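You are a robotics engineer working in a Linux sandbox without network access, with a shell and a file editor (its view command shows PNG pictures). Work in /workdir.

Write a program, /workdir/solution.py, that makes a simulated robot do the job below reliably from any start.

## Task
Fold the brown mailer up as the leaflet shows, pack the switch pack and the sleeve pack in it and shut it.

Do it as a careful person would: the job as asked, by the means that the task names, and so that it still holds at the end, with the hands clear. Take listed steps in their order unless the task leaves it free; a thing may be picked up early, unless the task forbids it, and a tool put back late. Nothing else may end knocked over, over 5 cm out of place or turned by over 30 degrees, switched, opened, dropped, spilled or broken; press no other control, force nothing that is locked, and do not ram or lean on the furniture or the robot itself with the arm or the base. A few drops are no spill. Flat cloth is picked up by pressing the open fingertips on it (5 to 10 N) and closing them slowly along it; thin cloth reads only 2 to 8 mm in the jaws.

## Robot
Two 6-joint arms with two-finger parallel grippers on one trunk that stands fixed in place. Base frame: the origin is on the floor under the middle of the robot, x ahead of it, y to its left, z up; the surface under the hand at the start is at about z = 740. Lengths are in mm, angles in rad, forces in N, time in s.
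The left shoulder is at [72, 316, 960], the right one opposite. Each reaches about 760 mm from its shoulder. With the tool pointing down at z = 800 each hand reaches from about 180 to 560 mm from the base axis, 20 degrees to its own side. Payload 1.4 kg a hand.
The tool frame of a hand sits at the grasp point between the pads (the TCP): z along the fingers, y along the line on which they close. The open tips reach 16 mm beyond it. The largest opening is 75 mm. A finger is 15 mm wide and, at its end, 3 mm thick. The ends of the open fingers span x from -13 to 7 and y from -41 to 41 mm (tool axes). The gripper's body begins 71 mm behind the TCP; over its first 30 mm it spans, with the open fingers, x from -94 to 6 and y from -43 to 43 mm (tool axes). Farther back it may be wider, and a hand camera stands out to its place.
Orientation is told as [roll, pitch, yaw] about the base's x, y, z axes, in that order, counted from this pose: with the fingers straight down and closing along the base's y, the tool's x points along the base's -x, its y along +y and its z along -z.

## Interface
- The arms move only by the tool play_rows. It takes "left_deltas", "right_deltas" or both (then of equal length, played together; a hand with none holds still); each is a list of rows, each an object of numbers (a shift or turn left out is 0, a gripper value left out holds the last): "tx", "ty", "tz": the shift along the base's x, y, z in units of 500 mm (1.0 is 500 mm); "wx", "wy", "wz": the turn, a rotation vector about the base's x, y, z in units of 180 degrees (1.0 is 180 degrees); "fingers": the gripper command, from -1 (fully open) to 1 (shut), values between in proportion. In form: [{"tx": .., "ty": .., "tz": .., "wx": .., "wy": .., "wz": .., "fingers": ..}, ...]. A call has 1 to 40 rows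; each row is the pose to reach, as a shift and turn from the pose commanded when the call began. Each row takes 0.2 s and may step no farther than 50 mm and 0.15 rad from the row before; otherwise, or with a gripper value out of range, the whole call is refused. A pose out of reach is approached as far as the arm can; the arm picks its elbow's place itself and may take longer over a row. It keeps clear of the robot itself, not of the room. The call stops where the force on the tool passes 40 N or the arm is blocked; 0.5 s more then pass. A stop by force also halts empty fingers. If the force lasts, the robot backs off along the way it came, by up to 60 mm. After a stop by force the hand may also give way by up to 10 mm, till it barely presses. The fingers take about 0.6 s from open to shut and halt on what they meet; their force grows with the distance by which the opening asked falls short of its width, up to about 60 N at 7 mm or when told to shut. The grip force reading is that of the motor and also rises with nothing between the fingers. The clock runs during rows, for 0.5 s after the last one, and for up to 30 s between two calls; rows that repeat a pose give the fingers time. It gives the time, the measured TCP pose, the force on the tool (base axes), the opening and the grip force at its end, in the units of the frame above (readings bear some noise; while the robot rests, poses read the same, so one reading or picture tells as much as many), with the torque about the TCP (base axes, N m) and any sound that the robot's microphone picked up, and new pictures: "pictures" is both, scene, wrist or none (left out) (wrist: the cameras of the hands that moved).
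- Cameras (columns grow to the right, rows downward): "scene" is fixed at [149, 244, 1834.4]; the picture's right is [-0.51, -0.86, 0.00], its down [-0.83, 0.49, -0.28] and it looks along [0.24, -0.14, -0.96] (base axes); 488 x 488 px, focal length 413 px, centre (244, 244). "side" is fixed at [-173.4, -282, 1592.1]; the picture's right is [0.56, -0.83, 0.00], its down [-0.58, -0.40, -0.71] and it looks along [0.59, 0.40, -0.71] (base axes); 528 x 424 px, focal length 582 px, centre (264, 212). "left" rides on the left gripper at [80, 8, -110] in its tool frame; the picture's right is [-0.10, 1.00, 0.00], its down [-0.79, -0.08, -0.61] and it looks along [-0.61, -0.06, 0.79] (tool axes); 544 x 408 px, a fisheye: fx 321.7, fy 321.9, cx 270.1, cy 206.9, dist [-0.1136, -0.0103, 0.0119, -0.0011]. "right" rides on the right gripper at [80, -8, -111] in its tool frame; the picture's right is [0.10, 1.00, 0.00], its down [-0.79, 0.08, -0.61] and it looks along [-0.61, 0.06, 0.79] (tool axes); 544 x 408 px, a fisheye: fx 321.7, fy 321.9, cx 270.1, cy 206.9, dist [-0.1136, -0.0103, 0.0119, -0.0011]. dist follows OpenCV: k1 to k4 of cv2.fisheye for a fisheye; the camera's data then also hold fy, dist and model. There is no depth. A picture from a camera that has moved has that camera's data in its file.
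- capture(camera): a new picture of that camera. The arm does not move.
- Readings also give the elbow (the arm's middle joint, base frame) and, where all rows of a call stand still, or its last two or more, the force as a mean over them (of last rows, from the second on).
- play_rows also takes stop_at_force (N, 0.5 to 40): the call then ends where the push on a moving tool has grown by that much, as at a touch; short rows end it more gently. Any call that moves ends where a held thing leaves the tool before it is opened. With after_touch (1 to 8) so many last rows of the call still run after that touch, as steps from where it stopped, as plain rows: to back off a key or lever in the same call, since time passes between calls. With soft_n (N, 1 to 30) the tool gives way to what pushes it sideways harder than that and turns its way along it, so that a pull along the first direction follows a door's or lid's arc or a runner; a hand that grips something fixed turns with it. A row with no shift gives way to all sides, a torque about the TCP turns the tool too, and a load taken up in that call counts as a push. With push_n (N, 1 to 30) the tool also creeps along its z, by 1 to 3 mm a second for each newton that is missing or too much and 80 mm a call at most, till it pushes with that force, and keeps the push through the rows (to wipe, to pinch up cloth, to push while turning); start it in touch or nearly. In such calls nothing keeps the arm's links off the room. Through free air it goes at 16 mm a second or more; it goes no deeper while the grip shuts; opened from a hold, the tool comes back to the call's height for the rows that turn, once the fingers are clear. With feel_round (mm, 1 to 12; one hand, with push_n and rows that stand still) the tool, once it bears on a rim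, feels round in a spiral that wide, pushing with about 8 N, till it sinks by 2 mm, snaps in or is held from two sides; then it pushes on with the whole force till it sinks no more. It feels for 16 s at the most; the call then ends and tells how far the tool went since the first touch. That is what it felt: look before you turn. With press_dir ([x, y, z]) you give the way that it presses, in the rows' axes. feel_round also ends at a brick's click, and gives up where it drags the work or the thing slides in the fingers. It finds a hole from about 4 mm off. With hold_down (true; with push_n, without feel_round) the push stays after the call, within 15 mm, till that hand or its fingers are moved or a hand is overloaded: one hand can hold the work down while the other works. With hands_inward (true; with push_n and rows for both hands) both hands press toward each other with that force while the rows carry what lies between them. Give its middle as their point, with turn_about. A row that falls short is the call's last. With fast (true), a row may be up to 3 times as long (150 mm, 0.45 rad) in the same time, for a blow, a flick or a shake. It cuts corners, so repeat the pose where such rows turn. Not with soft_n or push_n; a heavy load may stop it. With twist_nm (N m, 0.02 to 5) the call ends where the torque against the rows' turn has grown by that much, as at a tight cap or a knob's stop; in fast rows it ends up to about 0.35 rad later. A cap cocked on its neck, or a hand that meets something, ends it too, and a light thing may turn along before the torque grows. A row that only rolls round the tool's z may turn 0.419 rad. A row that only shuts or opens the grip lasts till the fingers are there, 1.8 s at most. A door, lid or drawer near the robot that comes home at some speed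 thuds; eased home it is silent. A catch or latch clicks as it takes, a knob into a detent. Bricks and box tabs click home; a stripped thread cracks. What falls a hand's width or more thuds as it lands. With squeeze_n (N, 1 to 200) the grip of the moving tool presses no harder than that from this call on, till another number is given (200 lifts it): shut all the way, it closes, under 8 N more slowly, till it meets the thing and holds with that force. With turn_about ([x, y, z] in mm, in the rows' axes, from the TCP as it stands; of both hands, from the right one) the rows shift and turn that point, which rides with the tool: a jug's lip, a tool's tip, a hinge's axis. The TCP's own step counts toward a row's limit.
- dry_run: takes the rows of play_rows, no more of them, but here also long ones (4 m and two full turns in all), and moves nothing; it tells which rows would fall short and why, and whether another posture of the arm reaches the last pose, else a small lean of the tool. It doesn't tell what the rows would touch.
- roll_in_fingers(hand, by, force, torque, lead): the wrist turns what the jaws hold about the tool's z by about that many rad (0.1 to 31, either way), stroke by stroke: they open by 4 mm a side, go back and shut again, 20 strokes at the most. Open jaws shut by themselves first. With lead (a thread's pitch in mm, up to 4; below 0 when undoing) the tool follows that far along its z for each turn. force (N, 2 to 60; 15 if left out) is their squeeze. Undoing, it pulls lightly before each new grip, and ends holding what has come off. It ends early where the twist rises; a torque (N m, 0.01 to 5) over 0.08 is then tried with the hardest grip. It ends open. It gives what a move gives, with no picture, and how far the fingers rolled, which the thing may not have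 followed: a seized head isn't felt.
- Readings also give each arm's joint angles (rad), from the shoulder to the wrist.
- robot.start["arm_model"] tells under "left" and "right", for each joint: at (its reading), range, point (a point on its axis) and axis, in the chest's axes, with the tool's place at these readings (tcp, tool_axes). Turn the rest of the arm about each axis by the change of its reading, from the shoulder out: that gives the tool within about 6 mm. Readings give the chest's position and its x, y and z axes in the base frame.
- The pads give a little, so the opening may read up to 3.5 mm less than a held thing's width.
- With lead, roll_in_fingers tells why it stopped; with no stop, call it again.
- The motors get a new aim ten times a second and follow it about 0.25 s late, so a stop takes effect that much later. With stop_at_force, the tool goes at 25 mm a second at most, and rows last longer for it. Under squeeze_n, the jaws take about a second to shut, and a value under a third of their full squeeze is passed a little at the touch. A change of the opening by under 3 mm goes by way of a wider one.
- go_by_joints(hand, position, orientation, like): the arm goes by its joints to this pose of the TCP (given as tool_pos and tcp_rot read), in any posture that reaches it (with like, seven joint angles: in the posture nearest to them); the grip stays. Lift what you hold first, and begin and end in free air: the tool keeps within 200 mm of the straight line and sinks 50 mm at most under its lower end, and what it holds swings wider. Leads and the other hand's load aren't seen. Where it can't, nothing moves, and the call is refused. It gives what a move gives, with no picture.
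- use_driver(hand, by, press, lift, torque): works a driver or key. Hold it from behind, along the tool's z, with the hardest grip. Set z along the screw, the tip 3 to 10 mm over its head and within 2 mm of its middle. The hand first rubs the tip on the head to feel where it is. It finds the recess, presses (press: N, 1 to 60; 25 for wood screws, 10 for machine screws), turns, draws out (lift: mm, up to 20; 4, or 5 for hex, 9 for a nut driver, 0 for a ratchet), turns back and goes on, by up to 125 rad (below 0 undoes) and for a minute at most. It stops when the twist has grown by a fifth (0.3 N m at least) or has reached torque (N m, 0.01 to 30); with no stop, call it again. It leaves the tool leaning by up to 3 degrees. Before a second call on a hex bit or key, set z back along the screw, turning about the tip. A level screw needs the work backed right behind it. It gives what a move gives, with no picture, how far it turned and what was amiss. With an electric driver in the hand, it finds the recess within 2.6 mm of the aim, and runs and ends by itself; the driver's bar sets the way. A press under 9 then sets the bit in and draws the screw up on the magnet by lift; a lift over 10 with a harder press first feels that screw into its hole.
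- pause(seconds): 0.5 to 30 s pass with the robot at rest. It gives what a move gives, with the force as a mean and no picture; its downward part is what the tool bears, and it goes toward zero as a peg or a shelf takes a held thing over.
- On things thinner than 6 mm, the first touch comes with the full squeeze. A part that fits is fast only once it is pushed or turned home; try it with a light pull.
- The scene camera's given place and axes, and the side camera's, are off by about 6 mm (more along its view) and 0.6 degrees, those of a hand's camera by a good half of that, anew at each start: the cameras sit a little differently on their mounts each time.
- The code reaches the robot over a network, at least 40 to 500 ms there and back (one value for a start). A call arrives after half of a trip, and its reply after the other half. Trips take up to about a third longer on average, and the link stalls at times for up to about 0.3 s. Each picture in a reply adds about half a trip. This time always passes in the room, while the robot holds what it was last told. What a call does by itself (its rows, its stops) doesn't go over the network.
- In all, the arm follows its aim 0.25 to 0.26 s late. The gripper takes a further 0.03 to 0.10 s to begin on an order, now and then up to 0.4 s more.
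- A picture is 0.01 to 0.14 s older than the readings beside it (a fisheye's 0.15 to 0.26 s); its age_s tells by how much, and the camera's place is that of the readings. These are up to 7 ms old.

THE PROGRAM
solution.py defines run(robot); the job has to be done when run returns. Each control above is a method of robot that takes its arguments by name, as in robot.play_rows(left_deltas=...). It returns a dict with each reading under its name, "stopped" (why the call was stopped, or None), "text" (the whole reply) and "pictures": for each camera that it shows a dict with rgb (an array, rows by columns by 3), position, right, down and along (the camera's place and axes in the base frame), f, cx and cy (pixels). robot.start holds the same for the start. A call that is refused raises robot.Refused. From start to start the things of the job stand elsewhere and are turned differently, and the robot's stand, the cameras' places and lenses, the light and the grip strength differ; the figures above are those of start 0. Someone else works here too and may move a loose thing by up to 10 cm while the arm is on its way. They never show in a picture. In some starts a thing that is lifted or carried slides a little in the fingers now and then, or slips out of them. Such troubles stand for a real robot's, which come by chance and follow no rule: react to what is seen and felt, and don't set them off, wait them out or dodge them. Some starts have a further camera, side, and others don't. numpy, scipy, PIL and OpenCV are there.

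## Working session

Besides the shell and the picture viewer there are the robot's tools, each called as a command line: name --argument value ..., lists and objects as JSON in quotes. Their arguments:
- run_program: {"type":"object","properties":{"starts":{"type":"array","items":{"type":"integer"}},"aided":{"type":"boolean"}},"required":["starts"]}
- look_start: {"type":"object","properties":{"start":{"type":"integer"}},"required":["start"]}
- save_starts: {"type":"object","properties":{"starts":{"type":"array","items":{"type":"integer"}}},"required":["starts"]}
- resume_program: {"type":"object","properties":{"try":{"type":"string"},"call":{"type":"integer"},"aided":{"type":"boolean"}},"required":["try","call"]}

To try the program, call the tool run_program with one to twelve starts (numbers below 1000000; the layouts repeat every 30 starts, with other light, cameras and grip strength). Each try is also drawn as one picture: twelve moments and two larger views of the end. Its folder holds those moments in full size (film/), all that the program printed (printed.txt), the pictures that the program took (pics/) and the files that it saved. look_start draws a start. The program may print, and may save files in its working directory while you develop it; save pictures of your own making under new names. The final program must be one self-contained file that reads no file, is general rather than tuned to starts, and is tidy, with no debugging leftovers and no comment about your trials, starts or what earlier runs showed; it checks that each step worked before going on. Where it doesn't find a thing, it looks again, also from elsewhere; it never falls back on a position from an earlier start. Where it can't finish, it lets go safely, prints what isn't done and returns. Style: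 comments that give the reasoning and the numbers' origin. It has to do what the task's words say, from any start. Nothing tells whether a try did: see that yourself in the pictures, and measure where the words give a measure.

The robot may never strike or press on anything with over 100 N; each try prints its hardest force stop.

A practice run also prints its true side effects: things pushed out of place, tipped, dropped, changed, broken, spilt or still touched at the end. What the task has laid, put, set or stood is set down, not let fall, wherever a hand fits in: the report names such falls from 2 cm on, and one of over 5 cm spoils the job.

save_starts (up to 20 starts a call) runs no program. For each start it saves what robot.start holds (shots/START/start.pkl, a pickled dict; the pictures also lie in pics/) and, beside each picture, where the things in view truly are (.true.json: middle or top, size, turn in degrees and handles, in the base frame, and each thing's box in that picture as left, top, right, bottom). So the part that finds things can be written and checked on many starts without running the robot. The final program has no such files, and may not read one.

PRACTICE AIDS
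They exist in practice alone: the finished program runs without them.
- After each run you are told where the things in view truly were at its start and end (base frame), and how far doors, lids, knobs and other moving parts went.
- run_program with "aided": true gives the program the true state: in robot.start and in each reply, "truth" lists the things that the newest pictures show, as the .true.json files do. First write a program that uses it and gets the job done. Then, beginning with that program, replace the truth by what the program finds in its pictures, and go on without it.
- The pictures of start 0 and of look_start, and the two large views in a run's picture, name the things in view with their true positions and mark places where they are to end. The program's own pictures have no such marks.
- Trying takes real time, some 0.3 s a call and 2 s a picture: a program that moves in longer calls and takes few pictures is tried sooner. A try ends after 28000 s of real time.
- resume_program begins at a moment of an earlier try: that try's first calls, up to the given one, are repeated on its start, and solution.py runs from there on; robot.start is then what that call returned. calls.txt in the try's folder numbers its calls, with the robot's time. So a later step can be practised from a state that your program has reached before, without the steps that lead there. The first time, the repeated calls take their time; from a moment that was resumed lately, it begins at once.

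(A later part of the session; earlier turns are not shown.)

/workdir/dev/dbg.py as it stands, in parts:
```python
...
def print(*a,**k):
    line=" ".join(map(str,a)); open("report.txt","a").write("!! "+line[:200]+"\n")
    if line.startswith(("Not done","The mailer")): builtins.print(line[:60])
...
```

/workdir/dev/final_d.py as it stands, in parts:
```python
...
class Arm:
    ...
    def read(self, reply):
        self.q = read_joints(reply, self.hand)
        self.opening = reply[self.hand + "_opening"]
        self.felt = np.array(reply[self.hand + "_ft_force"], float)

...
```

View /workdir/dev/a.png

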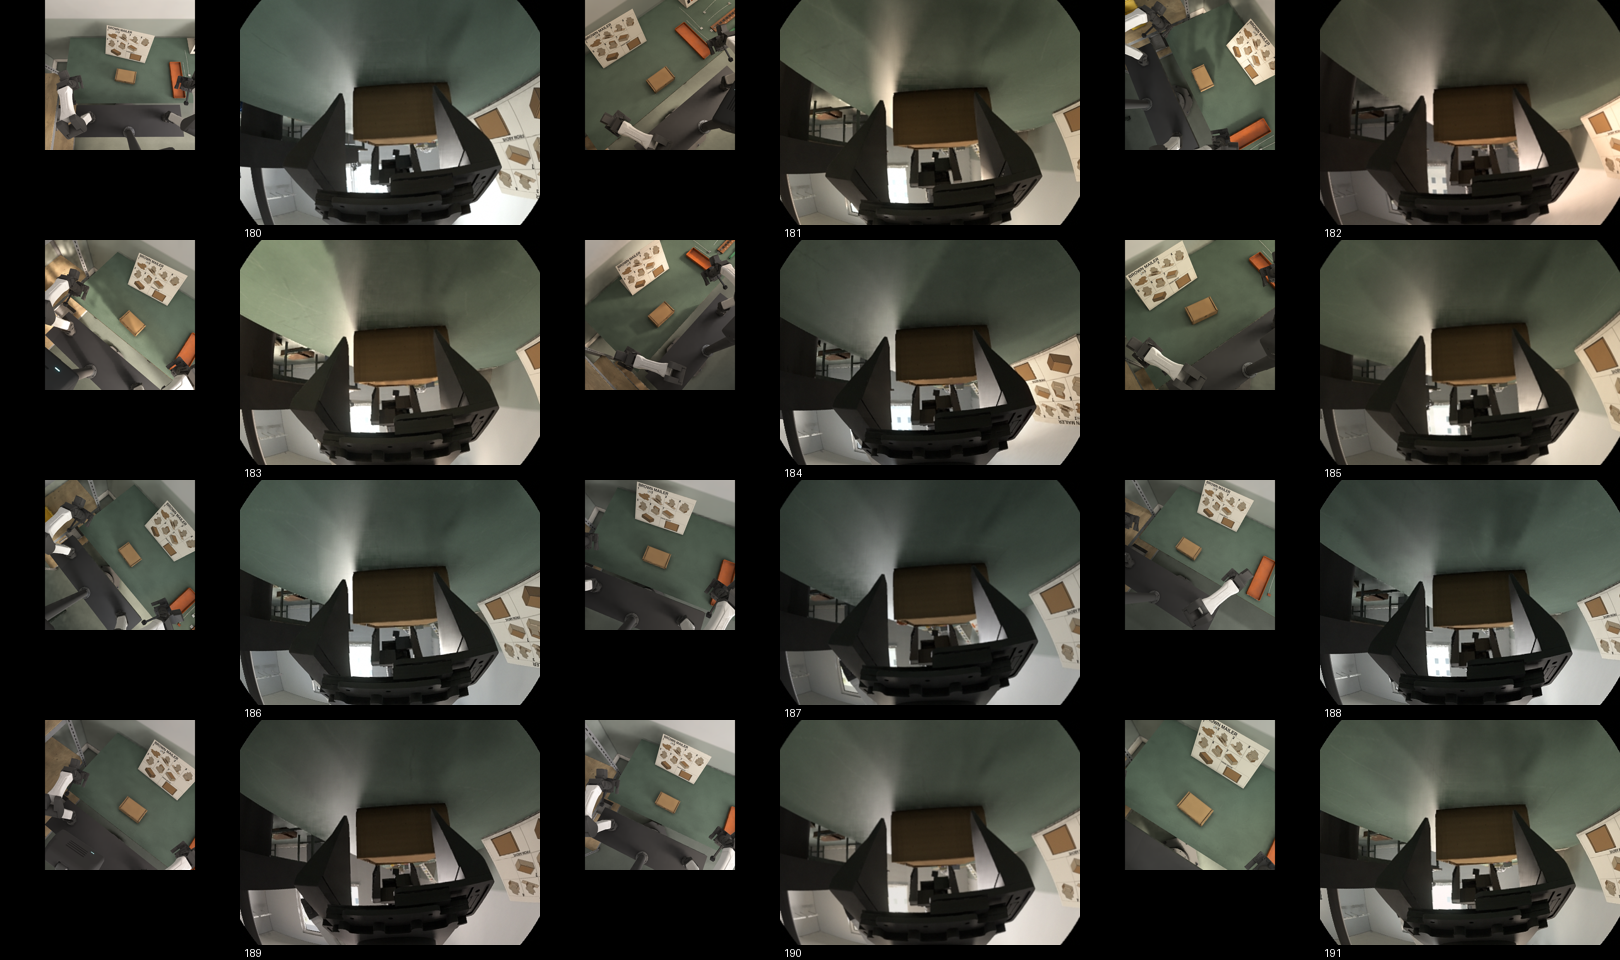

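```bash
cd /workdir; cmp solution.py dev/final_d.py && echo same; grep -n -i "trial\|earlier\| runs\| starts\b\|debug\|todo\|tuned\|practice" solution.py; grep -n "print(" solution.py; grep -n "^import\|^from" solution.py; sed -n 1,22p solution.py; python3 - <<'E'
import ast,re
s=open('/workdir/solution.py').read(); t=ast.parse(s)
names=[n.name for n in ast.walk(t) if isinstance(n,(ast.FunctionDef,ast.ClassDef))]+[x.id for n in t.body if isinstance(n,ast.Assign) for g in n.targets for x in ast.walk(g) if isinstance(x,ast.Name)]
print('unused',[n for n in set(names) if len(re.findall(r'\b%s\b'%n,s))<2])
E
```

```text
same
174:# ---- The mailer, measured on the flat blank: u runs along its length to the right, v towards the lid,
1781:        It starts slowly, for the crease to yield. On a stiff crease the hand leans back by `duck` degrees as it
2225:        """Do a step. Each step starts from what is seen and raises Trouble unless it sees or feels that it worked."""
2236:                print(f"{what}: {trouble}")
2285:            print("The mailer is folded, packed and shut.")
2287:            print("Not done:", "; ".join(step[0] for step in steps))
2292:                print(f"clear the hands: {trouble}")
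13:import functools
14:import itertools
15:import re
17:import cv2
18:import numpy as np
19:from scipy import ndimage, optimize
20:from scipy.spatial import ConvexHull, cKDTree
21:from scipy.spatial.transform import Rotation as Rot
"""Fold the brown mailer as its leaflet shows, put the switch pack and the sleeve pack in, and shut it.

The leaflet's order is: front and back wall, their four ears, the side walls (rolled over the ears till their tabs
click into the floor), the lid's wings and tuck flap, the lid. The packs go in once the walls stand.

The arms are soft and read centimetres wrong, while folding needs about 2 mm. So one estimate (World) holds the errors
of the arms and cameras together with the mailer's place and its 16 crease angles, and each picture refines it by
the card's outline. All moves are planned from that estimate. The arms' softness serves as force control: to push,
an arm is commanded beyond its goal by what its joints give under that force.

Lengths are in mm, forces in N, joint angles in rad, all other angles in degrees. Poses are 4 x 4 matrices.
"""
import functools
import itertools
import re

import cv2
import numpy as np
from scipy import ndimage, optimize
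from scipy.spatial import ConvexHull, cKDTree
from scipy.spatial.transform import Rotation as Rot

unused ['__getitem__', '__setitem__', 'run']
```

run_program --starts '[192,193,194,195,196,197,198,199,200,201,202,203]'

```text
start 192: the program ran to its end; ended at 1246 s after 526 calls; force stops 0; side effects: none; picture: runs/123_start192/film.png
truly, at the start (base frame, mm): brown mailer middle [356.0, 150.0, 742.0], turned -47.0 degrees; switch pack middle [352.0, -152.0, 749.0], turned -17.0 degrees; brown mailer inside top [359.0, 153.0, 743.0], turned -47.0 degrees; sleeve pack middle [304.0, 571.0, 748.0], turned -170.0 degrees; brown mailer front wall middle [293.0, 91.0, 742.0], turned to -0.0 degrees (shut 90.0, open 0.0); brown mailer right front ear middle [373.0, 8.0, 742.0], turned to -0.0 degrees (shut 90.0, open 0.0); brown mailer left inner wall middle [225.0, 289.0, 742.0], turned to -0.0 degrees (shut 90.0, open 0.0); brown mailer left wall top middle [248.0, 265.0, 742.0], turned to -0.0 degrees (shut 90.0, open 0.0); brown mailer right outer wall middle [442.0, 60.0, 742.0], turned to -0.0 degrees (shut 90.0, open 0.0); brown mailer left outer wall middle [271.0, 240.0, 742.0], turned to -0.0 degrees (shut 90.0, open 0.0); brown mailer left front ear middle [215.0, 175.0, 742.0], turned to -0.0 degrees (shut 90.0, open 0.0); brown mailer left back ear middle [340.0, 292.0, 742.0], turned to -0.0 degrees (shut 90.0, open 0.0); brown mailer right wall top middle [465.0, 35.0, 742.0], turned to -0.0 degrees (shut 90.0, open 0.0); brown mailer right inner wall middle [488.0, 11.0, 742.0], turned to -0.0 degrees (shut 90.0, open 0.0); brown mailer left lid wing middle [410.0, 345.0, 742.0], turned to -0.0 degrees (shut 90.0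, open 0.0); brown mailer back wall middle [420.0, 210.0, 742.0], turned to -0.0 degrees (shut 90.0, open 0.0)
truly, at the end (base frame, mm): brown mailer middle [427.0, 1.0, 741.0], turned -97.0 degrees; switch pack middle [427.0, 2.0, 752.0], turned 82.0 degrees; sleeve pack middle [426.0, 0.0, 769.0], turned 83.0 degrees; scrap tray middle [405.0, -440.0, 754.0], turned -90.0 degrees; rusty switch middle [310.0, -550.0, 744.0], turned -85.0 degrees; switch lead middle [455.0, -537.0, 742.0]; bright switch middle [450.0, -575.0, 744.0], turned -96.0 degrees; brown mailer left front ear middle [407.0, 95.0, 771.0], turned to 89.5 degrees (shut 90.0, open 0.0); brown mailer left wall top middle [438.0, 91.0, 803.0], turned to 84.6 degrees (shut 90.0, open 0.0); brown mailer right wall top middle [415.0, -88.0, 803.0], turned to 89.8 degrees (shut 90.0, open 0.0); brown mailer left outer wall middle [439.0, 94.0, 772.0], turned to 89.6 degrees (shut 90.0, open 0.0); brown mailer left inner wall middle [438.0, 87.0, 773.0], turned to 94.7 degrees (shut 90.0, open 0.0); brown mailer left lid wing middle [438.0, 82.0, 778.0], turned to 91.4 degrees (shut 90.0, open 0.0); brown mailer right outer wall middle [415.0, -92.0, 772.0], turned to 89.5 degrees (shut 90.0, open 0.0); brown mailer right inner wall middle [416.0, -85.0, 773.0], turned to 89.5 degrees (shut 90.0, open 0.0); brown mailer right lid wing middle [417.0, -80.0, 778.0], turned to 91.1 degrees (shut 90.0, open 0.0)
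truly, parts that move: brown mailer front wall turns from 90 (shut) to 0 (open) degrees: -0 at the start, -0.1 to 147.8 on the way, 88.7 at the end; brown mailer right front ear turns from 90 (shut) to 0 (open) degrees: -0 at the start, -27.9 to 150.5 on the way, 89.5 at the end; brown mailer left inner wall turns from 90 (shut) to 0 (open) degrees: -0 at the start, -0 to 111.2 on the way, 94.7 at the end; brown mailer left wall top turns from 90 (shut) to 0 (open) degrees: -0 at the start, -0.8 to 98 on the way, 84.6 at the end; brown mailer right outer wall turns from 90 (shut) to 0 (open) degrees: -0 at the start, -7.3 to 90.3 on the way, 89.5 at the end; brown mailer left outer wall turns from 90 (shut) to 0 (open) degrees: -0 at the start, -1.1 to 90.2 on the way, 89.6 at the end; brown mailer left front ear turns from 90 (shut) to 0 (open) degrees: -0 at the start, -24.5 to 155.1 on the way, 89.5 at the end; brown mailer left back ear turns from 90 (shut) to 0 (open) degrees: -0 at the start, -22.4 to 144.9 on the way, 89.5 at the end
The mailer is folded, packed and shut.

start 193: the program ran to its end; ended at 1151 s after 478 calls; force stops 0; side effects: none; picture: runs/123_start193/film.png
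truly, at the start (base frame, mm): brown mailer middle [459.0, 46.0, 742.0], turned -137.0 degrees; switch pack middle [384.0, -263.0, 749.0], turned -144.0 degrees; brown mailer inside top [461.0, 43.0, 743.0], turned -137.0 degrees; sleeve pack middle [370.0, 447.0, 748.0], turned 133.0 degrees; brown mailer right inner wall middle [319.0, -85.0, 742.0], turned to -0.0 degrees (shut 90.0, open 0.0); brown mailer right wall top middle [343.0, -62.0, 742.0], turned to -0.0 degrees (shut 90.0, open 0.0); brown mailer right outer wall middle [368.0, -39.0, 742.0], turned to -0.0 degrees (shut 90.0, open 0.0); brown mailer right back ear middle [433.0, -95.0, 742.0], turned to -0.0 degrees (shut 90.0, open 0.0); brown mailer right front ear middle [316.0, 30.0, 742.0], turned to -0.0 degrees (shut 90.0, open 0.0); brown mailer front wall middle [400.0, 109.0, 742.0], turned to -0.0 degrees (shut 90.0, open 0.0); brown mailer left front ear middle [484.0, 187.0, 742.0], turned to -0.0 degrees (shut 90.0, open 0.0); brown mailer right lid wing middle [501.0, -152.0, 742.0], turned to -0.0 degrees (shut 90.0, open 0.0); brown mailer back wall middle [518.0, -18.0, 742.0], turned to -0.0 degrees (shut 90.0, open 0.0); brown mailer left outer wall middle [549.0, 131.0, 742.0], turned to -0.0 degrees (shut 90.0, open 0.0); brown mailer left wall top middle [574.0, 154.0, 742.0], turned to -0.0 degrees (shut 90.0, open 0.0); brown mailer lid middle [577.0, -80.0, 742.0], turned to 0.0 degrees (shut 90.0, open 0.0)
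truly, at the end (base frame, mm): brown mailer middle [417.0, 9.0, 741.0], turned -94.0 degrees; switch pack middle [415.0, 8.0, 752.0], turned -93.0 degrees; brown mailer inside top [421.0, 9.0, 743.0], turned -94.0 degrees; sleeve pack middle [413.0, 8.0, 769.0], turned 86.0 degrees; scrap tray middle [455.0, -540.0, 754.0], turned -90.0 degrees; rusty switch middle [360.0, -650.0, 744.0], turned -85.0 degrees; brown mailer left wall top middle [423.0, 99.0, 803.0], turned to 86.3 degrees (shut 90.0, open 0.0); brown mailer left front ear middle [391.0, 101.0, 771.0], turned to 89.5 degrees (shut 90.0, open 0.0); switch lead middle [505.0, -637.0, 742.0]; brown mailer right wall top middle [411.0, -81.0, 803.0], turned to 84.7 degrees (shut 90.0, open 0.0); brown mailer left outer wall middle [423.0, 103.0, 772.0], turned to 89.6 degrees (shut 90.0, open 0.0); brown mailer right front ear middle [379.0, -78.0, 771.0], turned to 89.5 degrees (shut 90.0, open 0.0); brown mailer left inner wall middle [423.0, 96.0, 773.0], turned to 93.0 degrees (shut 90.0, open 0.0); brown mailer right outer wall middle [411.0, -84.0, 772.0], turned to 89.6 degrees (shut 90.0, open 0.0); brown mailer left lid wing middle [423.0, 91.0, 778.0], turned to 90.6 degrees (shut 90.0, open 0.0); brown mailer right inner wall middle [411.0, -77.0, 773.0], turned to 94.6 degrees (shut 90.0, open 0.0)
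truly, parts that move: brown mailer right inner wall turns from 90 (shut) to 0 (open) degrees: -0 at the start, -0 to 110.5 on the way, 94.6 at the end; brown mailer right wall top turns from 90 (shut) to 0 (open) degrees: -0 at the start, -1 to 98.5 on the way, 84.7 at the end; brown mailer right outer wall turns from 90 (shut) to 0 (open) degrees: -0 at the start, -7.7 to 90.4 on the way, 89.6 at the end; brown mailer right back ear turns from 90 (shut) to 0 (open) degrees: -0 at the start, -25.8 to 147.1 on the way, 89.5 at the end; brown mailer right front ear turns from 90 (shut) to 0 (open) degrees: -0 at the start, -28 to 154.5 on the way, 89.5 at the end; brown mailer front wall turns from 90 (shut) to 0 (open) degrees: -0 at the start, -0 to 147.8 on the way, 89.1 at the end; brown mailer left front ear turns from 90 (shut) to 0 (open) degrees: -0 at the start, -24.1 to 158 on the way, 89.5 at the end; brown mailer right lid wing turns from 90 (shut) to 0 (open) degrees: -0 at the start, -0 to 153.1 on the way, 91.3 at the end
The mailer is folded, packed and shut.

start 194: the program ran to its end; ended at 1207 s after 475 calls; force stops 0; side effects: none; picture: runs/123_start194/film.png
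truly, at the start (base frame, mm): brown mailer middle [363.0, -32.0, 742.0], turned -120.0 degrees; switch pack middle [531.0, -328.0, 749.0], turned 23.0 degrees; brown mailer inside top [366.0, -34.0, 743.0], turned -120.0 degrees; sleeve pack middle [558.0, 260.0, 748.0], turned 81.0 degrees; brown mailer left front ear middle [347.0, 110.0, 742.0], turned to -0.0 degrees (shut 90.0, open 0.0); brown mailer front wall middle [288.0, 12.0, 742.0], turned to -0.0 degrees (shut 90.0, open 0.0); brown mailer right outer wall middle [300.0, -139.0, 742.0], turned to -0.0 degrees (shut 90.0, open 0.0); brown mailer left outer wall middle [426.0, 75.0, 742.0], turned to 0.0 degrees (shut 90.0, open 0.0); brown mailer right wall top middle [283.0, -168.0, 742.0], turned to -0.0 degrees (shut 90.0, open 0.0); brown mailer left wall top middle [443.0, 104.0, 742.0], turned to -0.0 degrees (shut 90.0, open 0.0); brown mailer right inner wall middle [266.0, -197.0, 742.0], turned to -0.0 degrees (shut 90.0, open 0.0); brown mailer right back ear middle [379.0, -175.0, 742.0], turned to -0.0 degrees (shut 90.0, open 0.0); brown mailer right front ear middle [231.0, -88.0, 742.0], turned to -0.0 degrees (shut 90.0, open 0.0); brown mailer left inner wall middle [460.0, 133.0, 742.0], turned to -0.0 degrees (shut 90.0, open 0.0); brown mailer back wall middle [438.0, -76.0, 742.0], turned to -0.0 degrees (shut 90.0, open 0.0); brown mailer left back ear middle [495.0, 24.0, 742.0], turned to -0.0 degrees (shut 90.0, open 0.0)
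truly, at the end (base frame, mm): brown mailer middle [425.0, -9.0, 741.0], turned -94.0 degrees; switch pack middle [420.0, -6.0, 752.0], turned 86.0 degrees; brown mailer inside top [429.0, -9.0, 743.0], turned -94.0 degrees; sleeve pack middle [422.0, -8.0, 769.0], turned -95.0 degrees; scrap tray middle [455.0, -540.0, 754.0], turned -90.0 degrees; rusty switch middle [360.0, -650.0, 744.0], turned -85.0 degrees; brown mailer right wall top middle [418.0, -99.0, 803.0], turned to 87.4 degrees (shut 90.0, open 0.0); brown mailer right front ear middle [386.0, -96.0, 771.0], turned to 89.5 degrees (shut 90.0, open 0.0); brown mailer right outer wall middle [418.0, -102.0, 772.0], turned to 89.5 degrees (shut 90.0, open 0.0); switch lead middle [505.0, -637.0, 742.0]; brown mailer right inner wall middle [418.0, -95.0, 773.0], turned to 91.9 degrees (shut 90.0, open 0.0); brown mailer left wall top middle [431.0, 81.0, 803.0], turned to 90.2 degrees (shut 90.0, open 0.0); brown mailer left front ear middle [399.0, 84.0, 771.0], turned to 89.5 degrees (shut 90.0, open 0.0); brown mailer right lid wing middle [420.0, -90.0, 778.0], turned to 91.8 degrees (shut 90.0, open 0.0); brown mailer right back ear middle [449.0, -101.0, 770.0], turned to 89.5 degrees (shut 90.0, open 0.0); brown mailer left outer wall middle [431.0, 85.0, 772.0], turned to 89.5 degrees (shut 90.0, open 0.0)
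truly, parts that move: brown mailer left front ear turns from 90 (shut) to 0 (open) degrees: -0 at the start, -24.5 to 156.8 on the way, 89.5 at the end; brown mailer front wall turns from 90 (shut) to 0 (open) degrees: -0 at the start, -0.1 to 147.9 on the way, 89.1 at the end; brown mailer right outer wall turns from 90 (shut) to 0 (open) degrees: -0 at the start, -8.2 to 90.4 on the way, 89.5 at the end; brown mailer left outer wall turns from 90 (shut) to 0 (open) degrees: 0 at the start, -1 to 90 on the way, 89.5 at the end; brown mailer right wall top turns from 90 (shut) to 0 (open) degrees: -0 at the start, -0.9 to 98.3 on the way, 87.4 at the end; brown mailer left wall top turns from 90 (shut) to 0 (open) degrees: -0 at the start, -1 to 98.2 on the way, 90.2 at the end; brown mailer right inner wall turns from 90 (shut) to 0 (open) degrees: -0 at the start, -0 to 110.6 on the way, 91.9 at the end; brown mailer right back ear turns from 90 (shut) to 0 (open) degrees: -0 at the start, -24.7 to 147 on the way, 89.5 at the end
The mailer is folded, packed and shut.

start 195: the program ran to its end; ended at 1220 s after 466 calls; force stops 0; side effects: none; picture: runs/123_start195/film.png
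truly, at the start (base frame, mm): brown mailer middle [374.0, 162.0, 742.0], turned -12.0 degrees; switch pack middle [363.0, -107.0, 749.0], turned 11.0 degrees; brown mailer inside top [375.0, 166.0, 743.0], turned -12.0 degrees; sleeve pack middle [271.0, 523.0, 748.0], turned -152.0 degrees; brown mailer left lid wing middle [308.0, 353.0, 742.0], turned to -0.0 degrees (shut 90.0, open 0.0); brown mailer tuck flap middle [427.0, 411.0, 742.0], turned to 0.0 degrees (shut 90.0, open 0.0); brown mailer lid middle [410.0, 331.0, 742.0], turned to 0.0 degrees (shut 90.0, open 0.0); brown mailer left front ear middle [243.0, 102.0, 742.0], turned to -0.0 degrees (shut 90.0, open 0.0); brown mailer front wall middle [356.0, 77.0, 742.0], turned to -0.0 degrees (shut 90.0, open 0.0); brown mailer left back ear middle [279.0, 270.0, 742.0], turned to -0.0 degrees (shut 90.0, open 0.0); brown mailer back wall middle [392.0, 247.0, 742.0], turned to -0.1 degrees (shut 90.0, open 0.0); brown mailer left outer wall middle [252.0, 188.0, 742.0], turned to -0.0 degrees (shut 90.0, open 0.0); brown mailer right lid wing middle [512.0, 310.0, 742.0], turned to -0.0 degrees (shut 90.0, open 0.0); brown mailer left wall top middle [219.0, 195.0, 742.0], turned to -0.0 degrees (shut 90.0, open 0.0); brown mailer right front ear middle [468.0, 54.0, 742.0], turned to -0.0 degrees (shut 90.0, open 0.0); brown mailer left inner wall middle [187.0, 202.0, 742.0], turned to -0.0 degrees (shut 90.0, open 0.0)
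truly, at the end (base frame, mm): brown mailer middle [410.0, -1.0, 741.0], turned -91.0 degrees; switch pack middle [410.0, 5.0, 752.0], turned 88.0 degrees; brown mailer inside top [414.0, -1.0, 743.0], turned -91.0 degrees; sleeve pack middle [407.0, -4.0, 769.0], turned 89.0 degrees; scrap tray middle [405.0, -459.0, 754.0], turned -86.0 degrees; rusty switch middle [310.0, -550.0, 744.0], turned -85.0 degrees; switch lead middle [455.0, -537.0, 742.0]; bright switch middle [450.0, -575.0, 744.0], turned -96.0 degrees; brown mailer left wall top middle [412.0, 90.0, 803.0], turned to 90.4 degrees (shut 90.0, open 0.0); brown mailer left front ear middle [380.0, 90.0, 771.0], turned to 89.5 degrees (shut 90.0, open 0.0); brown mailer right wall top middle [409.0, -91.0, 803.0], turned to 86.9 degrees (shut 90.0, open 0.0); brown mailer left outer wall middle [412.0, 93.0, 772.0], turned to 89.5 degrees (shut 90.0, open 0.0); brown mailer right front ear middle [377.0, -90.0, 771.0], turned to 89.5 degrees (shut 90.0, open 0.0); brown mailer left inner wall middle [412.0, 86.0, 772.0], turned to 88.9 degrees (shut 90.0, open 0.0); brown mailer right outer wall middle [408.0, -94.0, 772.0], turned to 89.6 degrees (shut 90.0, open 0.0); brown mailer left lid wing middle [413.0, 80.0, 778.0], turned to 92.9 degrees (shut 90.0, open 0.0)
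truly, parts that move: brown mailer left lid wing turns from 90 (shut) to 0 (open) degrees: -0 at the start, -32.5 to 156 on the way, 92.9 at the end; brown mailer tuck flap turns from 90 (shut) to 0 (open) degrees: 0 at the start, -0.9 to 113.4 on the way, 88.4 at the end; brown mailer lid turns from 90 (shut) to 0 (open) degrees: 0 at the start, -23.2 to 91.2 on the way, 91.2 at the end; brown mailer left front ear turns from 90 (shut) to 0 (open) degrees: -0 at the start, -24.7 to 156.5 on the way, 89.5 at the end; brown mailer front wall turns from 90 (shut) to 0 (open) degrees: -0 at the start, -0 to 147.9 on the way, 89.1 at the end; brown mailer left back ear turns from 90 (shut) to 0 (open) degrees: -0 at the start, -21.9 to 149.9 on the way, 89.5 at the end; brown mailer back wall turns from 90 (shut) to 0 (open) degrees: -0.1 at the start, -0.1 to 146.5 on the way, 91.2 at the end; brown mailer left outer wall turns from 90 (shut) to 0 (open) degrees: -0 at the start, -0.2 to 90.4 on the way, 89.5 at the end
The mailer is folded, packed and shut.

start 196: the program ran to its end; ended at 819 s after 334 calls; force stops 0; side effects: none; picture: runs/123_start196/film.png
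truly, at the start (base frame, mm): brown mailer middle [485.0, 55.0, 742.0], turned 30.0 degrees; switch pack middle [375.0, -273.0, 749.0], turned -75.0 degrees; brown mailer inside top [483.0, 58.0, 743.0], turned 30.0 degrees; sleeve pack middle [466.0, 409.0, 748.0], turned -170.0 degrees; brown mailer left inner wall middle [319.0, -40.0, 742.0], turned to -0.0 degrees (shut 90.0, open 0.0); brown mailer left wall top middle [348.0, -24.0, 742.0], turned to -0.0 degrees (shut 90.0, open 0.0); brown mailer left outer wall middle [377.0, -7.0, 742.0], turned to -0.0 degrees (shut 90.0, open 0.0); brown mailer left back ear middle [342.0, 72.0, 742.0], turned to -0.0 degrees (shut 90.0, open 0.0); brown mailer left front ear middle [428.0, -77.0, 742.0], turned to -0.0 degrees (shut 90.0, open 0.0); brown mailer tuck flap middle [358.0, 275.0, 741.0], turned to 0.0 degrees (shut 90.0, open 0.0); brown mailer left lid wing middle [308.0, 153.0, 742.0], turned to -0.0 degrees (shut 90.0, open 0.0); brown mailer back wall middle [441.0, 130.0, 742.0], turned to -0.0 degrees (shut 90.0, open 0.0); brown mailer front wall middle [528.0, -21.0, 742.0], turned to -0.0 degrees (shut 90.0, open 0.0); brown mailer lid middle [399.0, 204.0, 742.0], turned to 0.0 degrees (shut 90.0, open 0.0); brown mailer right lid wing middle [489.0, 257.0, 742.0], turned to -0.0 degrees (shut 90.0, open 0.0)
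truly, at the end (base frame, mm): brown mailer middle [413.0, -5.0, 741.0], turned -91.0 degrees; switch pack middle [360.0, -405.0, 749.0], turned -100.0 degrees; brown mailer inside top [417.0, -5.0, 743.0], turned -91.0 degrees; sleeve pack middle [466.0, 409.0, 748.0], turned -170.0 degrees; brown mailer right inner wall middle [409.0, -193.0, 756.0], turned to 0.6 degrees (shut 90.0, open 0.0); brown mailer left inner wall middle [417.0, 186.0, 742.0], turned to 0.1 degrees (shut 90.0, open 0.0); scrap tray middle [505.0, -540.0, 754.0], turned -90.0 degrees; rusty switch middle [410.0, -650.0, 744.0], turned -85.0 degrees; brown mailer right wall top middle [409.0, -163.0, 743.0], turned to 22.1 degrees (shut 90.0, open 0.0); brown mailer left wall top middle [417.0, 153.0, 742.0], turned to -0.1 degrees (shut 90.0, open 0.0); brown mailer right outer wall middle [410.0, -129.0, 742.0], turned to 0.1 degrees (shut 90.0, open 0.0); brown mailer left outer wall middle [416.0, 119.0, 742.0], turned to 0.1 degrees (shut 90.0, open 0.0); brown mailer left front ear middle [383.0, 84.0, 771.0], turned to 93.5 degrees (shut 90.0, open 0.0); brown mailer right front ear middle [379.0, -93.0, 771.0], turned to 93.8 degrees (shut 90.0, open 0.0); brown mailer right back ear middle [461.0, -114.0, 775.0], turned to 44.0 degrees (shut 90.0, open 0.0); brown mailer right lid wing middle [508.0, -112.0, 851.0], turned to -0.5 degrees (shut 90.0, open 0.0)
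truly, parts that move: brown mailer left inner wall turns from 90 (shut) to 0 (open) degrees: -0 at the start, -0 to 1.2 on the way, 0.1 at the end; brown mailer left wall top turns from 90 (shut) to 0 (open) degrees: -0 at the start, -1.1 to 1.2 on the way, -0.1 at the end; brown mailer left outer wall turns from 90 (shut) to 0 (open) degrees: -0 at the start, -0.1 to 2.8 on the way, 0.1 at the end; brown mailer left back ear turns from 90 (shut) to 0 (open) degrees: -0 at the start, -23 to 145 on the way, 86 at the end; brown mailer left front ear turns from 90 (shut) to 0 (open) degrees: -0 at the start, -25 to 157 on the way, 93.5 at the end; brown mailer tuck flap turns from 90 (shut) to 0 (open) degrees: 0 at the start, 0 to 0 on the way, 0 at the end; brown mailer left lid wing turns from 90 (shut) to 0 (open) degrees: -0 at the start, -39.4 to 0.2 on the way, -20.4 at the end; brown mailer back wall turns from 90 (shut) to 0 (open) degrees: -0 at the start, -0.1 to 147.2 on the way, 69.7 at the end
fold the right back ear: the mailer does not look as it should
fold the right side wall: the right hand's jaws read 0.1 mm on the back ear
fold the right side wall: the right hand's jaws read 0.0 mm on the back ear
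fold the right side wall: the right hand's jaws read 0.1 mm on the back ear
fold the right side wall: the right hand's jaws read 0.0 mm on the back ear
Not done: fold the right side wall; fold the left side wall; pack the switch pack; pack the sleeve pack; fold the tuck flap; fold the left wing; fold the right wing; crease the lid; shut the lid

start 197: the program ran to its end; ended at 1241 s after 497 calls; force stops 0; side effects: none; picture: runs/123_start197/film.png
truly, at the start (base frame, mm): brown mailer middle [481.0, -46.0, 742.0], turned -48.0 degrees; switch pack middle [397.0, -300.0, 749.0], turned 62.0 degrees; brown mailer inside top [484.0, -44.0, 743.0], turned -48.0 degrees; sleeve pack middle [501.0, 337.0, 748.0], turned -2.0 degrees; brown mailer left front ear middle [340.0, -19.0, 742.0], turned to -0.0 degrees (shut 90.0, open 0.0); brown mailer front wall middle [417.0, -105.0, 742.0], turned to -0.0 degrees (shut 90.0, open 0.0); brown mailer left outer wall middle [398.0, 46.0, 742.0], turned to -0.0 degrees (shut 90.0, open 0.0); brown mailer left wall top middle [375.0, 71.0, 742.0], turned to -0.0 degrees (shut 90.0, open 0.0); brown mailer left inner wall middle [353.0, 95.0, 742.0], turned to -0.0 degrees (shut 90.0, open 0.0); brown mailer right front ear middle [494.0, -189.0, 742.0], turned to -0.0 degrees (shut 90.0, open 0.0); brown mailer left back ear middle [467.0, 96.0, 742.0], turned to -0.0 degrees (shut 90.0, open 0.0); brown mailer right outer wall middle [564.0, -138.0, 742.0], turned to -0.0 degrees (shut 90.0, open 0.0); brown mailer back wall middle [546.0, 12.0, 742.0], turned to -0.0 degrees (shut 90.0, open 0.0); brown mailer right wall top middle [587.0, -163.0, 742.0], turned to -0.0 degrees (shut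 90.0, open 0.0)
truly, at the end (base frame, mm): brown mailer middle [426.0, 2.0, 741.0], turned -91.0 degrees; switch pack middle [424.0, 1.0, 752.0], turned -91.0 degrees; brown mailer inside top [430.0, 2.0, 743.0], turned -91.0 degrees; sleeve pack middle [426.0, -1.0, 769.0], turned -91.0 degrees; scrap tray middle [505.0, -540.0, 754.0], turned -90.0 degrees; rusty switch middle [410.0, -650.0, 744.0], turned -85.0 degrees; brown mailer left wall top middle [428.0, 92.0, 803.0], turned to 87.4 degrees (shut 90.0, open 0.0); brown mailer left front ear middle [396.0, 93.0, 771.0], turned to 89.5 degrees (shut 90.0, open 0.0); brown mailer right wall top middle [423.0, -88.0, 803.0], turned to 89.1 degrees (shut 90.0, open 0.0); brown mailer left outer wall middle [428.0, 95.0, 772.0], turned to 89.5 degrees (shut 90.0, open 0.0); brown mailer right front ear middle [392.0, -88.0, 771.0], turned to 89.5 degrees (shut 90.0, open 0.0); brown mailer left inner wall middle [427.0, 88.0, 773.0], turned to 91.9 degrees (shut 90.0, open 0.0); brown mailer right outer wall middle [423.0, -92.0, 772.0], turned to 89.5 degrees (shut 90.0, open 0.0); brown mailer left lid wing middle [428.0, 83.0, 778.0], turned to 91.4 degrees (shut 90.0, open 0.0); brown mailer right inner wall middle [424.0, -85.0, 773.0], turned to 90.2 degrees (shut 90.0, open 0.0); brown mailer right lid wing middle [424.0, -79.0, 778.0], turned to 92.0 degrees (shut 90.0, open 0.0)
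truly, parts that move: brown mailer left front ear turns from 90 (shut) to 0 (open) degrees: -0 at the start, -25.4 to 157.8 on the way, 89.5 at the end; brown mailer front wall turns from 90 (shut) to 0 (open) degrees: -0 at the start, -0.1 to 148.2 on the way, 89.1 at the end; brown mailer left outer wall turns from 90 (shut) to 0 (open) degrees: -0 at the start, -0.6 to 90.4 on the way, 89.5 at the end; brown mailer left wall top turns from 90 (shut) to 0 (open) degrees: -0 at the start, -0.9 to 98.2 on the way, 87.4 at the end; brown mailer left inner wall turns from 90 (shut) to 0 (open) degrees: -0 at the start, -0 to 110.9 on the way, 91.9 at the end; brown mailer right front ear turns from 90 (shut) to 0 (open) degrees: -0 at the start, -29.5 to 153.3 on the way, 89.5 at the end; brown mailer left back ear turns from 90 (shut) to 0 (open) degrees: -0 at the start, -21.9 to 146.7 on the way, 89.5 at the end; brown mailer right outer wall turns from 90 (shut) to 0 (open) degrees: -0 at the start, -7.9 to 90.1 on the way, 89.5 at the end
lay the switch pack aside: stopped in row 7 (right hand): the held thing left the tool; the commanded pose is now the measured one
The mailer is folded, packed and shut.

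start 198: the program ran to its end; ended at 1161 s after 488 calls; force stops 0; side effects: none; picture: runs/123_start198/film.png
truly, at the start (base frame, mm): brown mailer middle [418.0, -23.0, 741.0], turned -71.0 degrees; switch pack middle [401.0, -322.0, 749.0], turned 151.0 degrees; brown mailer inside top [422.0, -22.0, 743.0], turned -71.0 degrees; sleeve pack middle [480.0, 284.0, 748.0], turned -64.0 degrees; brown mailer right front ear middle [373.0, -160.0, 741.0], turned to -0.0 degrees (shut 90.0, open 0.0); brown mailer right wall top middle [468.0, -173.0, 741.0], turned to 0.0 degrees (shut 90.0, open 0.0); brown mailer right outer wall middle [457.0, -141.0, 741.0], turned to -0.0 degrees (shut 90.0, open 0.0); brown mailer right inner wall middle [479.0, -205.0, 741.0], turned to 0.0 degrees (shut 90.0, open 0.0); brown mailer front wall middle [336.0, -51.0, 741.0], turned to 0.0 degrees (shut 90.0, open 0.0); brown mailer right back ear middle [536.0, -105.0, 741.0], turned to 0.0 degrees (shut 90.0, open 0.0); brown mailer left front ear middle [300.0, 58.0, 741.0], turned to -0.0 degrees (shut 90.0, open 0.0); brown mailer back wall middle [500.0, 4.0, 741.0], turned to -0.0 degrees (shut 90.0, open 0.0); brown mailer left outer wall middle [378.0, 94.0, 741.0], turned to -0.0 degrees (shut 90.0, open 0.0); brown mailer right lid wing middle [615.0, -67.0, 741.0], turned to 0.0 degrees (shut 90.0, open 0.0); brown mailer left wall top middle [368.0, 126.0, 741.0], turned to 0.0 degrees (shut 90.0, open 0.0); brown mailer lid middle [581.0, 31.0, 741.0], turned to -0.0 degrees (shut 90.0, open 0.0)
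truly, at the end (base frame, mm): brown mailer middle [435.0, 5.0, 741.0], turned -96.0 degrees; switch pack middle [433.0, 8.0, 752.0], turned -96.0 degrees; brown mailer inside top [439.0, 5.0, 743.0], turned -96.0 degrees; sleeve pack middle [435.0, 7.0, 769.0], turned -96.0 degrees; scrap tray middle [505.0, -590.0, 754.0], turned -90.0 degrees; brown mailer left front ear middle [412.0, 98.0, 771.0], turned to 89.5 degrees (shut 90.0, open 0.0); rusty switch middle [410.0, -700.0, 744.0], turned -85.0 degrees; brown mailer left wall top middle [444.0, 95.0, 803.0], turned to 86.9 degrees (shut 90.0, open 0.0); brown mailer right wall top middle [426.0, -85.0, 803.0], turned to 88.6 degrees (shut 90.0, open 0.0); brown mailer left outer wall middle [444.0, 98.0, 772.0], turned to 89.5 degrees (shut 90.0, open 0.0); brown mailer right front ear middle [393.0, -81.0, 771.0], turned to 89.5 degrees (shut 90.0, open 0.0); brown mailer left inner wall middle [443.0, 91.0, 773.0], turned to 92.4 degrees (shut 90.0, open 0.0); brown mailer left lid wing middle [444.0, 86.0, 778.0], turned to 91.6 degrees (shut 90.0, open 0.0); brown mailer right outer wall middle [425.0, -88.0, 772.0], turned to 89.5 degrees (shut 90.0, open 0.0); brown mailer right inner wall middle [426.0, -81.0, 773.0], turned to 90.7 degrees (shut 90.0, open 0.0); brown mailer right lid wing middle [427.0, -77.0, 778.0], turned to 89.7 degrees (shut 90.0, open 0.0)
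truly, parts that move: brown mailer right front ear turns from 90 (shut) to 0 (open) degrees: -0 at the start, -29.8 to 152.9 on the way, 89.5 at the end; brown mailer right wall top turns from 90 (shut) to 0 (open) degrees: 0 at the start, -1.1 to 98.4 on the way, 88.6 at the end; brown mailer right outer wall turns from 90 (shut) to 0 (open) degrees: -0 at the start, -9.2 to 90.3 on the way, 89.5 at the end; brown mailer right inner wall turns from 90 (shut) to 0 (open) degrees: 0 at the start, 0 to 109.7 on the way, 90.7 at the end; brown mailer front wall turns from 90 (shut) to 0 (open) degrees: 0 at the start, -0.2 to 148.3 on the way, 88.5 at the end; brown mailer right back ear turns from 90 (shut) to 0 (open) degrees: 0 at the start, -26.5 to 148 on the way, 89.5 at the end; brown mailer left front ear turns from 90 (shut) to 0 (open) degrees: -0 at the start, -25.5 to 157.9 on the way, 89.5 at the end; brown mailer back wall turns from 90 (shut) to 0 (open) degrees: -0 at the start, -0.2 to 147.1 on the way, 91.1 at the end
The mailer is folded, packed and shut.

start 199: the program ran to its end; ended at 14 s after 10 calls; force stops 0; side effects: none; picture: runs/123_start199/film.png
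truly, at the start (base frame, mm): brown mailer middle [545.0, 37.0, 742.0], turned 54.0 degrees; switch pack middle [554.0, -392.0, 749.0], turned -56.0 degrees; brown mailer inside top [542.0, 39.0, 743.0], turned 54.0 degrees; sleeve pack middle [435.0, 346.0, 748.0], turned 82.0 degrees; brown mailer tuck flap middle [340.0, 186.0, 741.0], turned to 0.0 degrees (shut 90.0, open 0.0); brown mailer left lid wing middle [344.0, 54.0, 742.0], turned to -0.0 degrees (shut 90.0, open 0.0); brown mailer lid middle [406.0, 138.0, 742.0], turned to 0.0 degrees (shut 90.0, open 0.0); brown mailer left back ear middle [409.0, -6.0, 742.0], turned to -0.0 degrees (shut 90.0, open 0.0); brown mailer back wall middle [475.0, 88.0, 742.0], turned to -0.0 degrees (shut 90.0, open 0.0); brown mailer right lid wing middle [466.0, 223.0, 742.0], turned to -0.0 degrees (shut 90.0, open 0.0); brown mailer right back ear middle [543.0, 180.0, 742.0], turned to -0.0 degrees (shut 90.0, open 0.0); brown mailer left outer wall middle [473.0, -64.0, 742.0], turned to -0.0 degrees (shut 90.0, open 0.0); brown mailer left wall top middle [453.0, -91.0, 742.0], turned to -0.0 degrees (shut 90.0, open 0.0); brown mailer left inner wall middle [433.0, -118.0, 742.0], turned to -0.0 degrees (shut 90.0, open 0.0); scrap tray middle [505.0, -590.0, 754.0], turned -90.0 degrees; rusty switch middle [410.0, -700.0, 744.0], turned -85.0 degrees
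truly, at the end (base frame, mm): brown mailer middle [545.0, 37.0, 742.0], turned 54.0 degrees; switch pack middle [554.0, -392.0, 749.0], turned -56.0 degrees; brown mailer inside top [542.0, 39.0, 743.0], turned 54.0 degrees; sleeve pack middle [435.0, 346.0, 748.0], turned 82.0 degrees; brown mailer tuck flap middle [340.0, 186.0, 741.0], turned to 0.0 degrees (shut 90.0, open 0.0); brown mailer right lid wing middle [466.0, 223.0, 742.0], turned to -0.0 degrees (shut 90.0, open 0.0); scrap tray middle [505.0, -590.0, 754.0], turned -90.0 degrees; brown mailer lid middle [406.0, 138.0, 742.0], turned to 0.0 degrees (shut 90.0, open 0.0); rusty switch middle [410.0, -700.0, 744.0], turned -85.0 degrees; brown mailer left inner wall middle [433.0, -118.0, 742.0], turned to -0.0 degrees (shut 90.0, open 0.0); brown mailer right back ear middle [543.0, 180.0, 742.0], turned to -0.0 degrees (shut 90.0, open 0.0); brown mailer left wall top middle [453.0, -91.0, 742.0], turned to -0.0 degrees (shut 90.0, open 0.0); brown mailer left lid wing middle [344.0, 54.0, 742.0], turned to -0.0 degrees (shut 90.0, open 0.0); brown mailer back wall middle [475.0, 88.0, 742.0], turned to -0.0 degrees (shut 90.0, open 0.0); switch lead middle [555.0, -687.0, 742.0]; brown mailer left outer wall middle [473.0, -64.0, 742.0], turned to -0.0 degrees (shut 90.0, open 0.0)
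truly, parts that move: brown mailer tuck flap turns from 90 (shut) to 0 (open) degrees: 0 at the start, 0 to 0 on the way, 0 at the end; brown mailer left lid wing turns from 90 (shut) to 0 (open) degrees: -0 at the start, -0 to -0 on the way, -0 at the end; brown mailer lid turns from 90 (shut) to 0 (open) degrees: 0 at the start, 0 to 0 on the way, 0 at the end; brown mailer left back ear turns from 90 (shut) to 0 (open) degrees: -0 at the start, -0 to -0 on the way, -0 at the end; brown mailer back wall turns from 90 (shut) to 0 (open) degrees: -0 at the start, -0 to -0 on the way, -0 at the end; brown mailer right lid wing turns from 90 (shut) to 0 (open) degrees: -0 at the start, -0 to -0 on the way, -0 at the end; brown mailer right back ear turns from 90 (shut) to 0 (open) degrees: -0 at the start, -0 to -0 on the way, -0 at the end; brown mailer left outer wall turns from 90 (shut) to 0 (open) degrees: -0 at the start, -0 to -0 on the way, -0 at the end
find the things: stopped in row 23 (left hand): the arm was blocked; the commanded pose is now the measured one
find the things: stopped in row 4 (left hand): the arm was blocked (forearm on something outside); the commanded pose is now the measured one
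find the things: stopped in row 3 (left hand): the arm was blocked; the commanded pose is now the measured one
find the things: stopped in row 3 (left hand): the arm was blocked; the commanded pose is now the measured one
Not done: find the things; measure the left arm; measure the right arm; lay the switch pack aside; lay the sleeve pack aside; fold the back wall; lift the front wall; fold the front wall; fold the left back ear; fold the left front ear; fold the right back ear; fold the right front ear; fold the right side wall; fold the left side wall; pack the switch pack; pack the sleeve pack; fold the tuck flap; fold the left wing; fold the right wing; crease the lid; shut the lid

start 200: the program ran to its end; ended at 1174 s after 477 calls; force stops 0; side effects: none; picture: runs/123_start200/film.png
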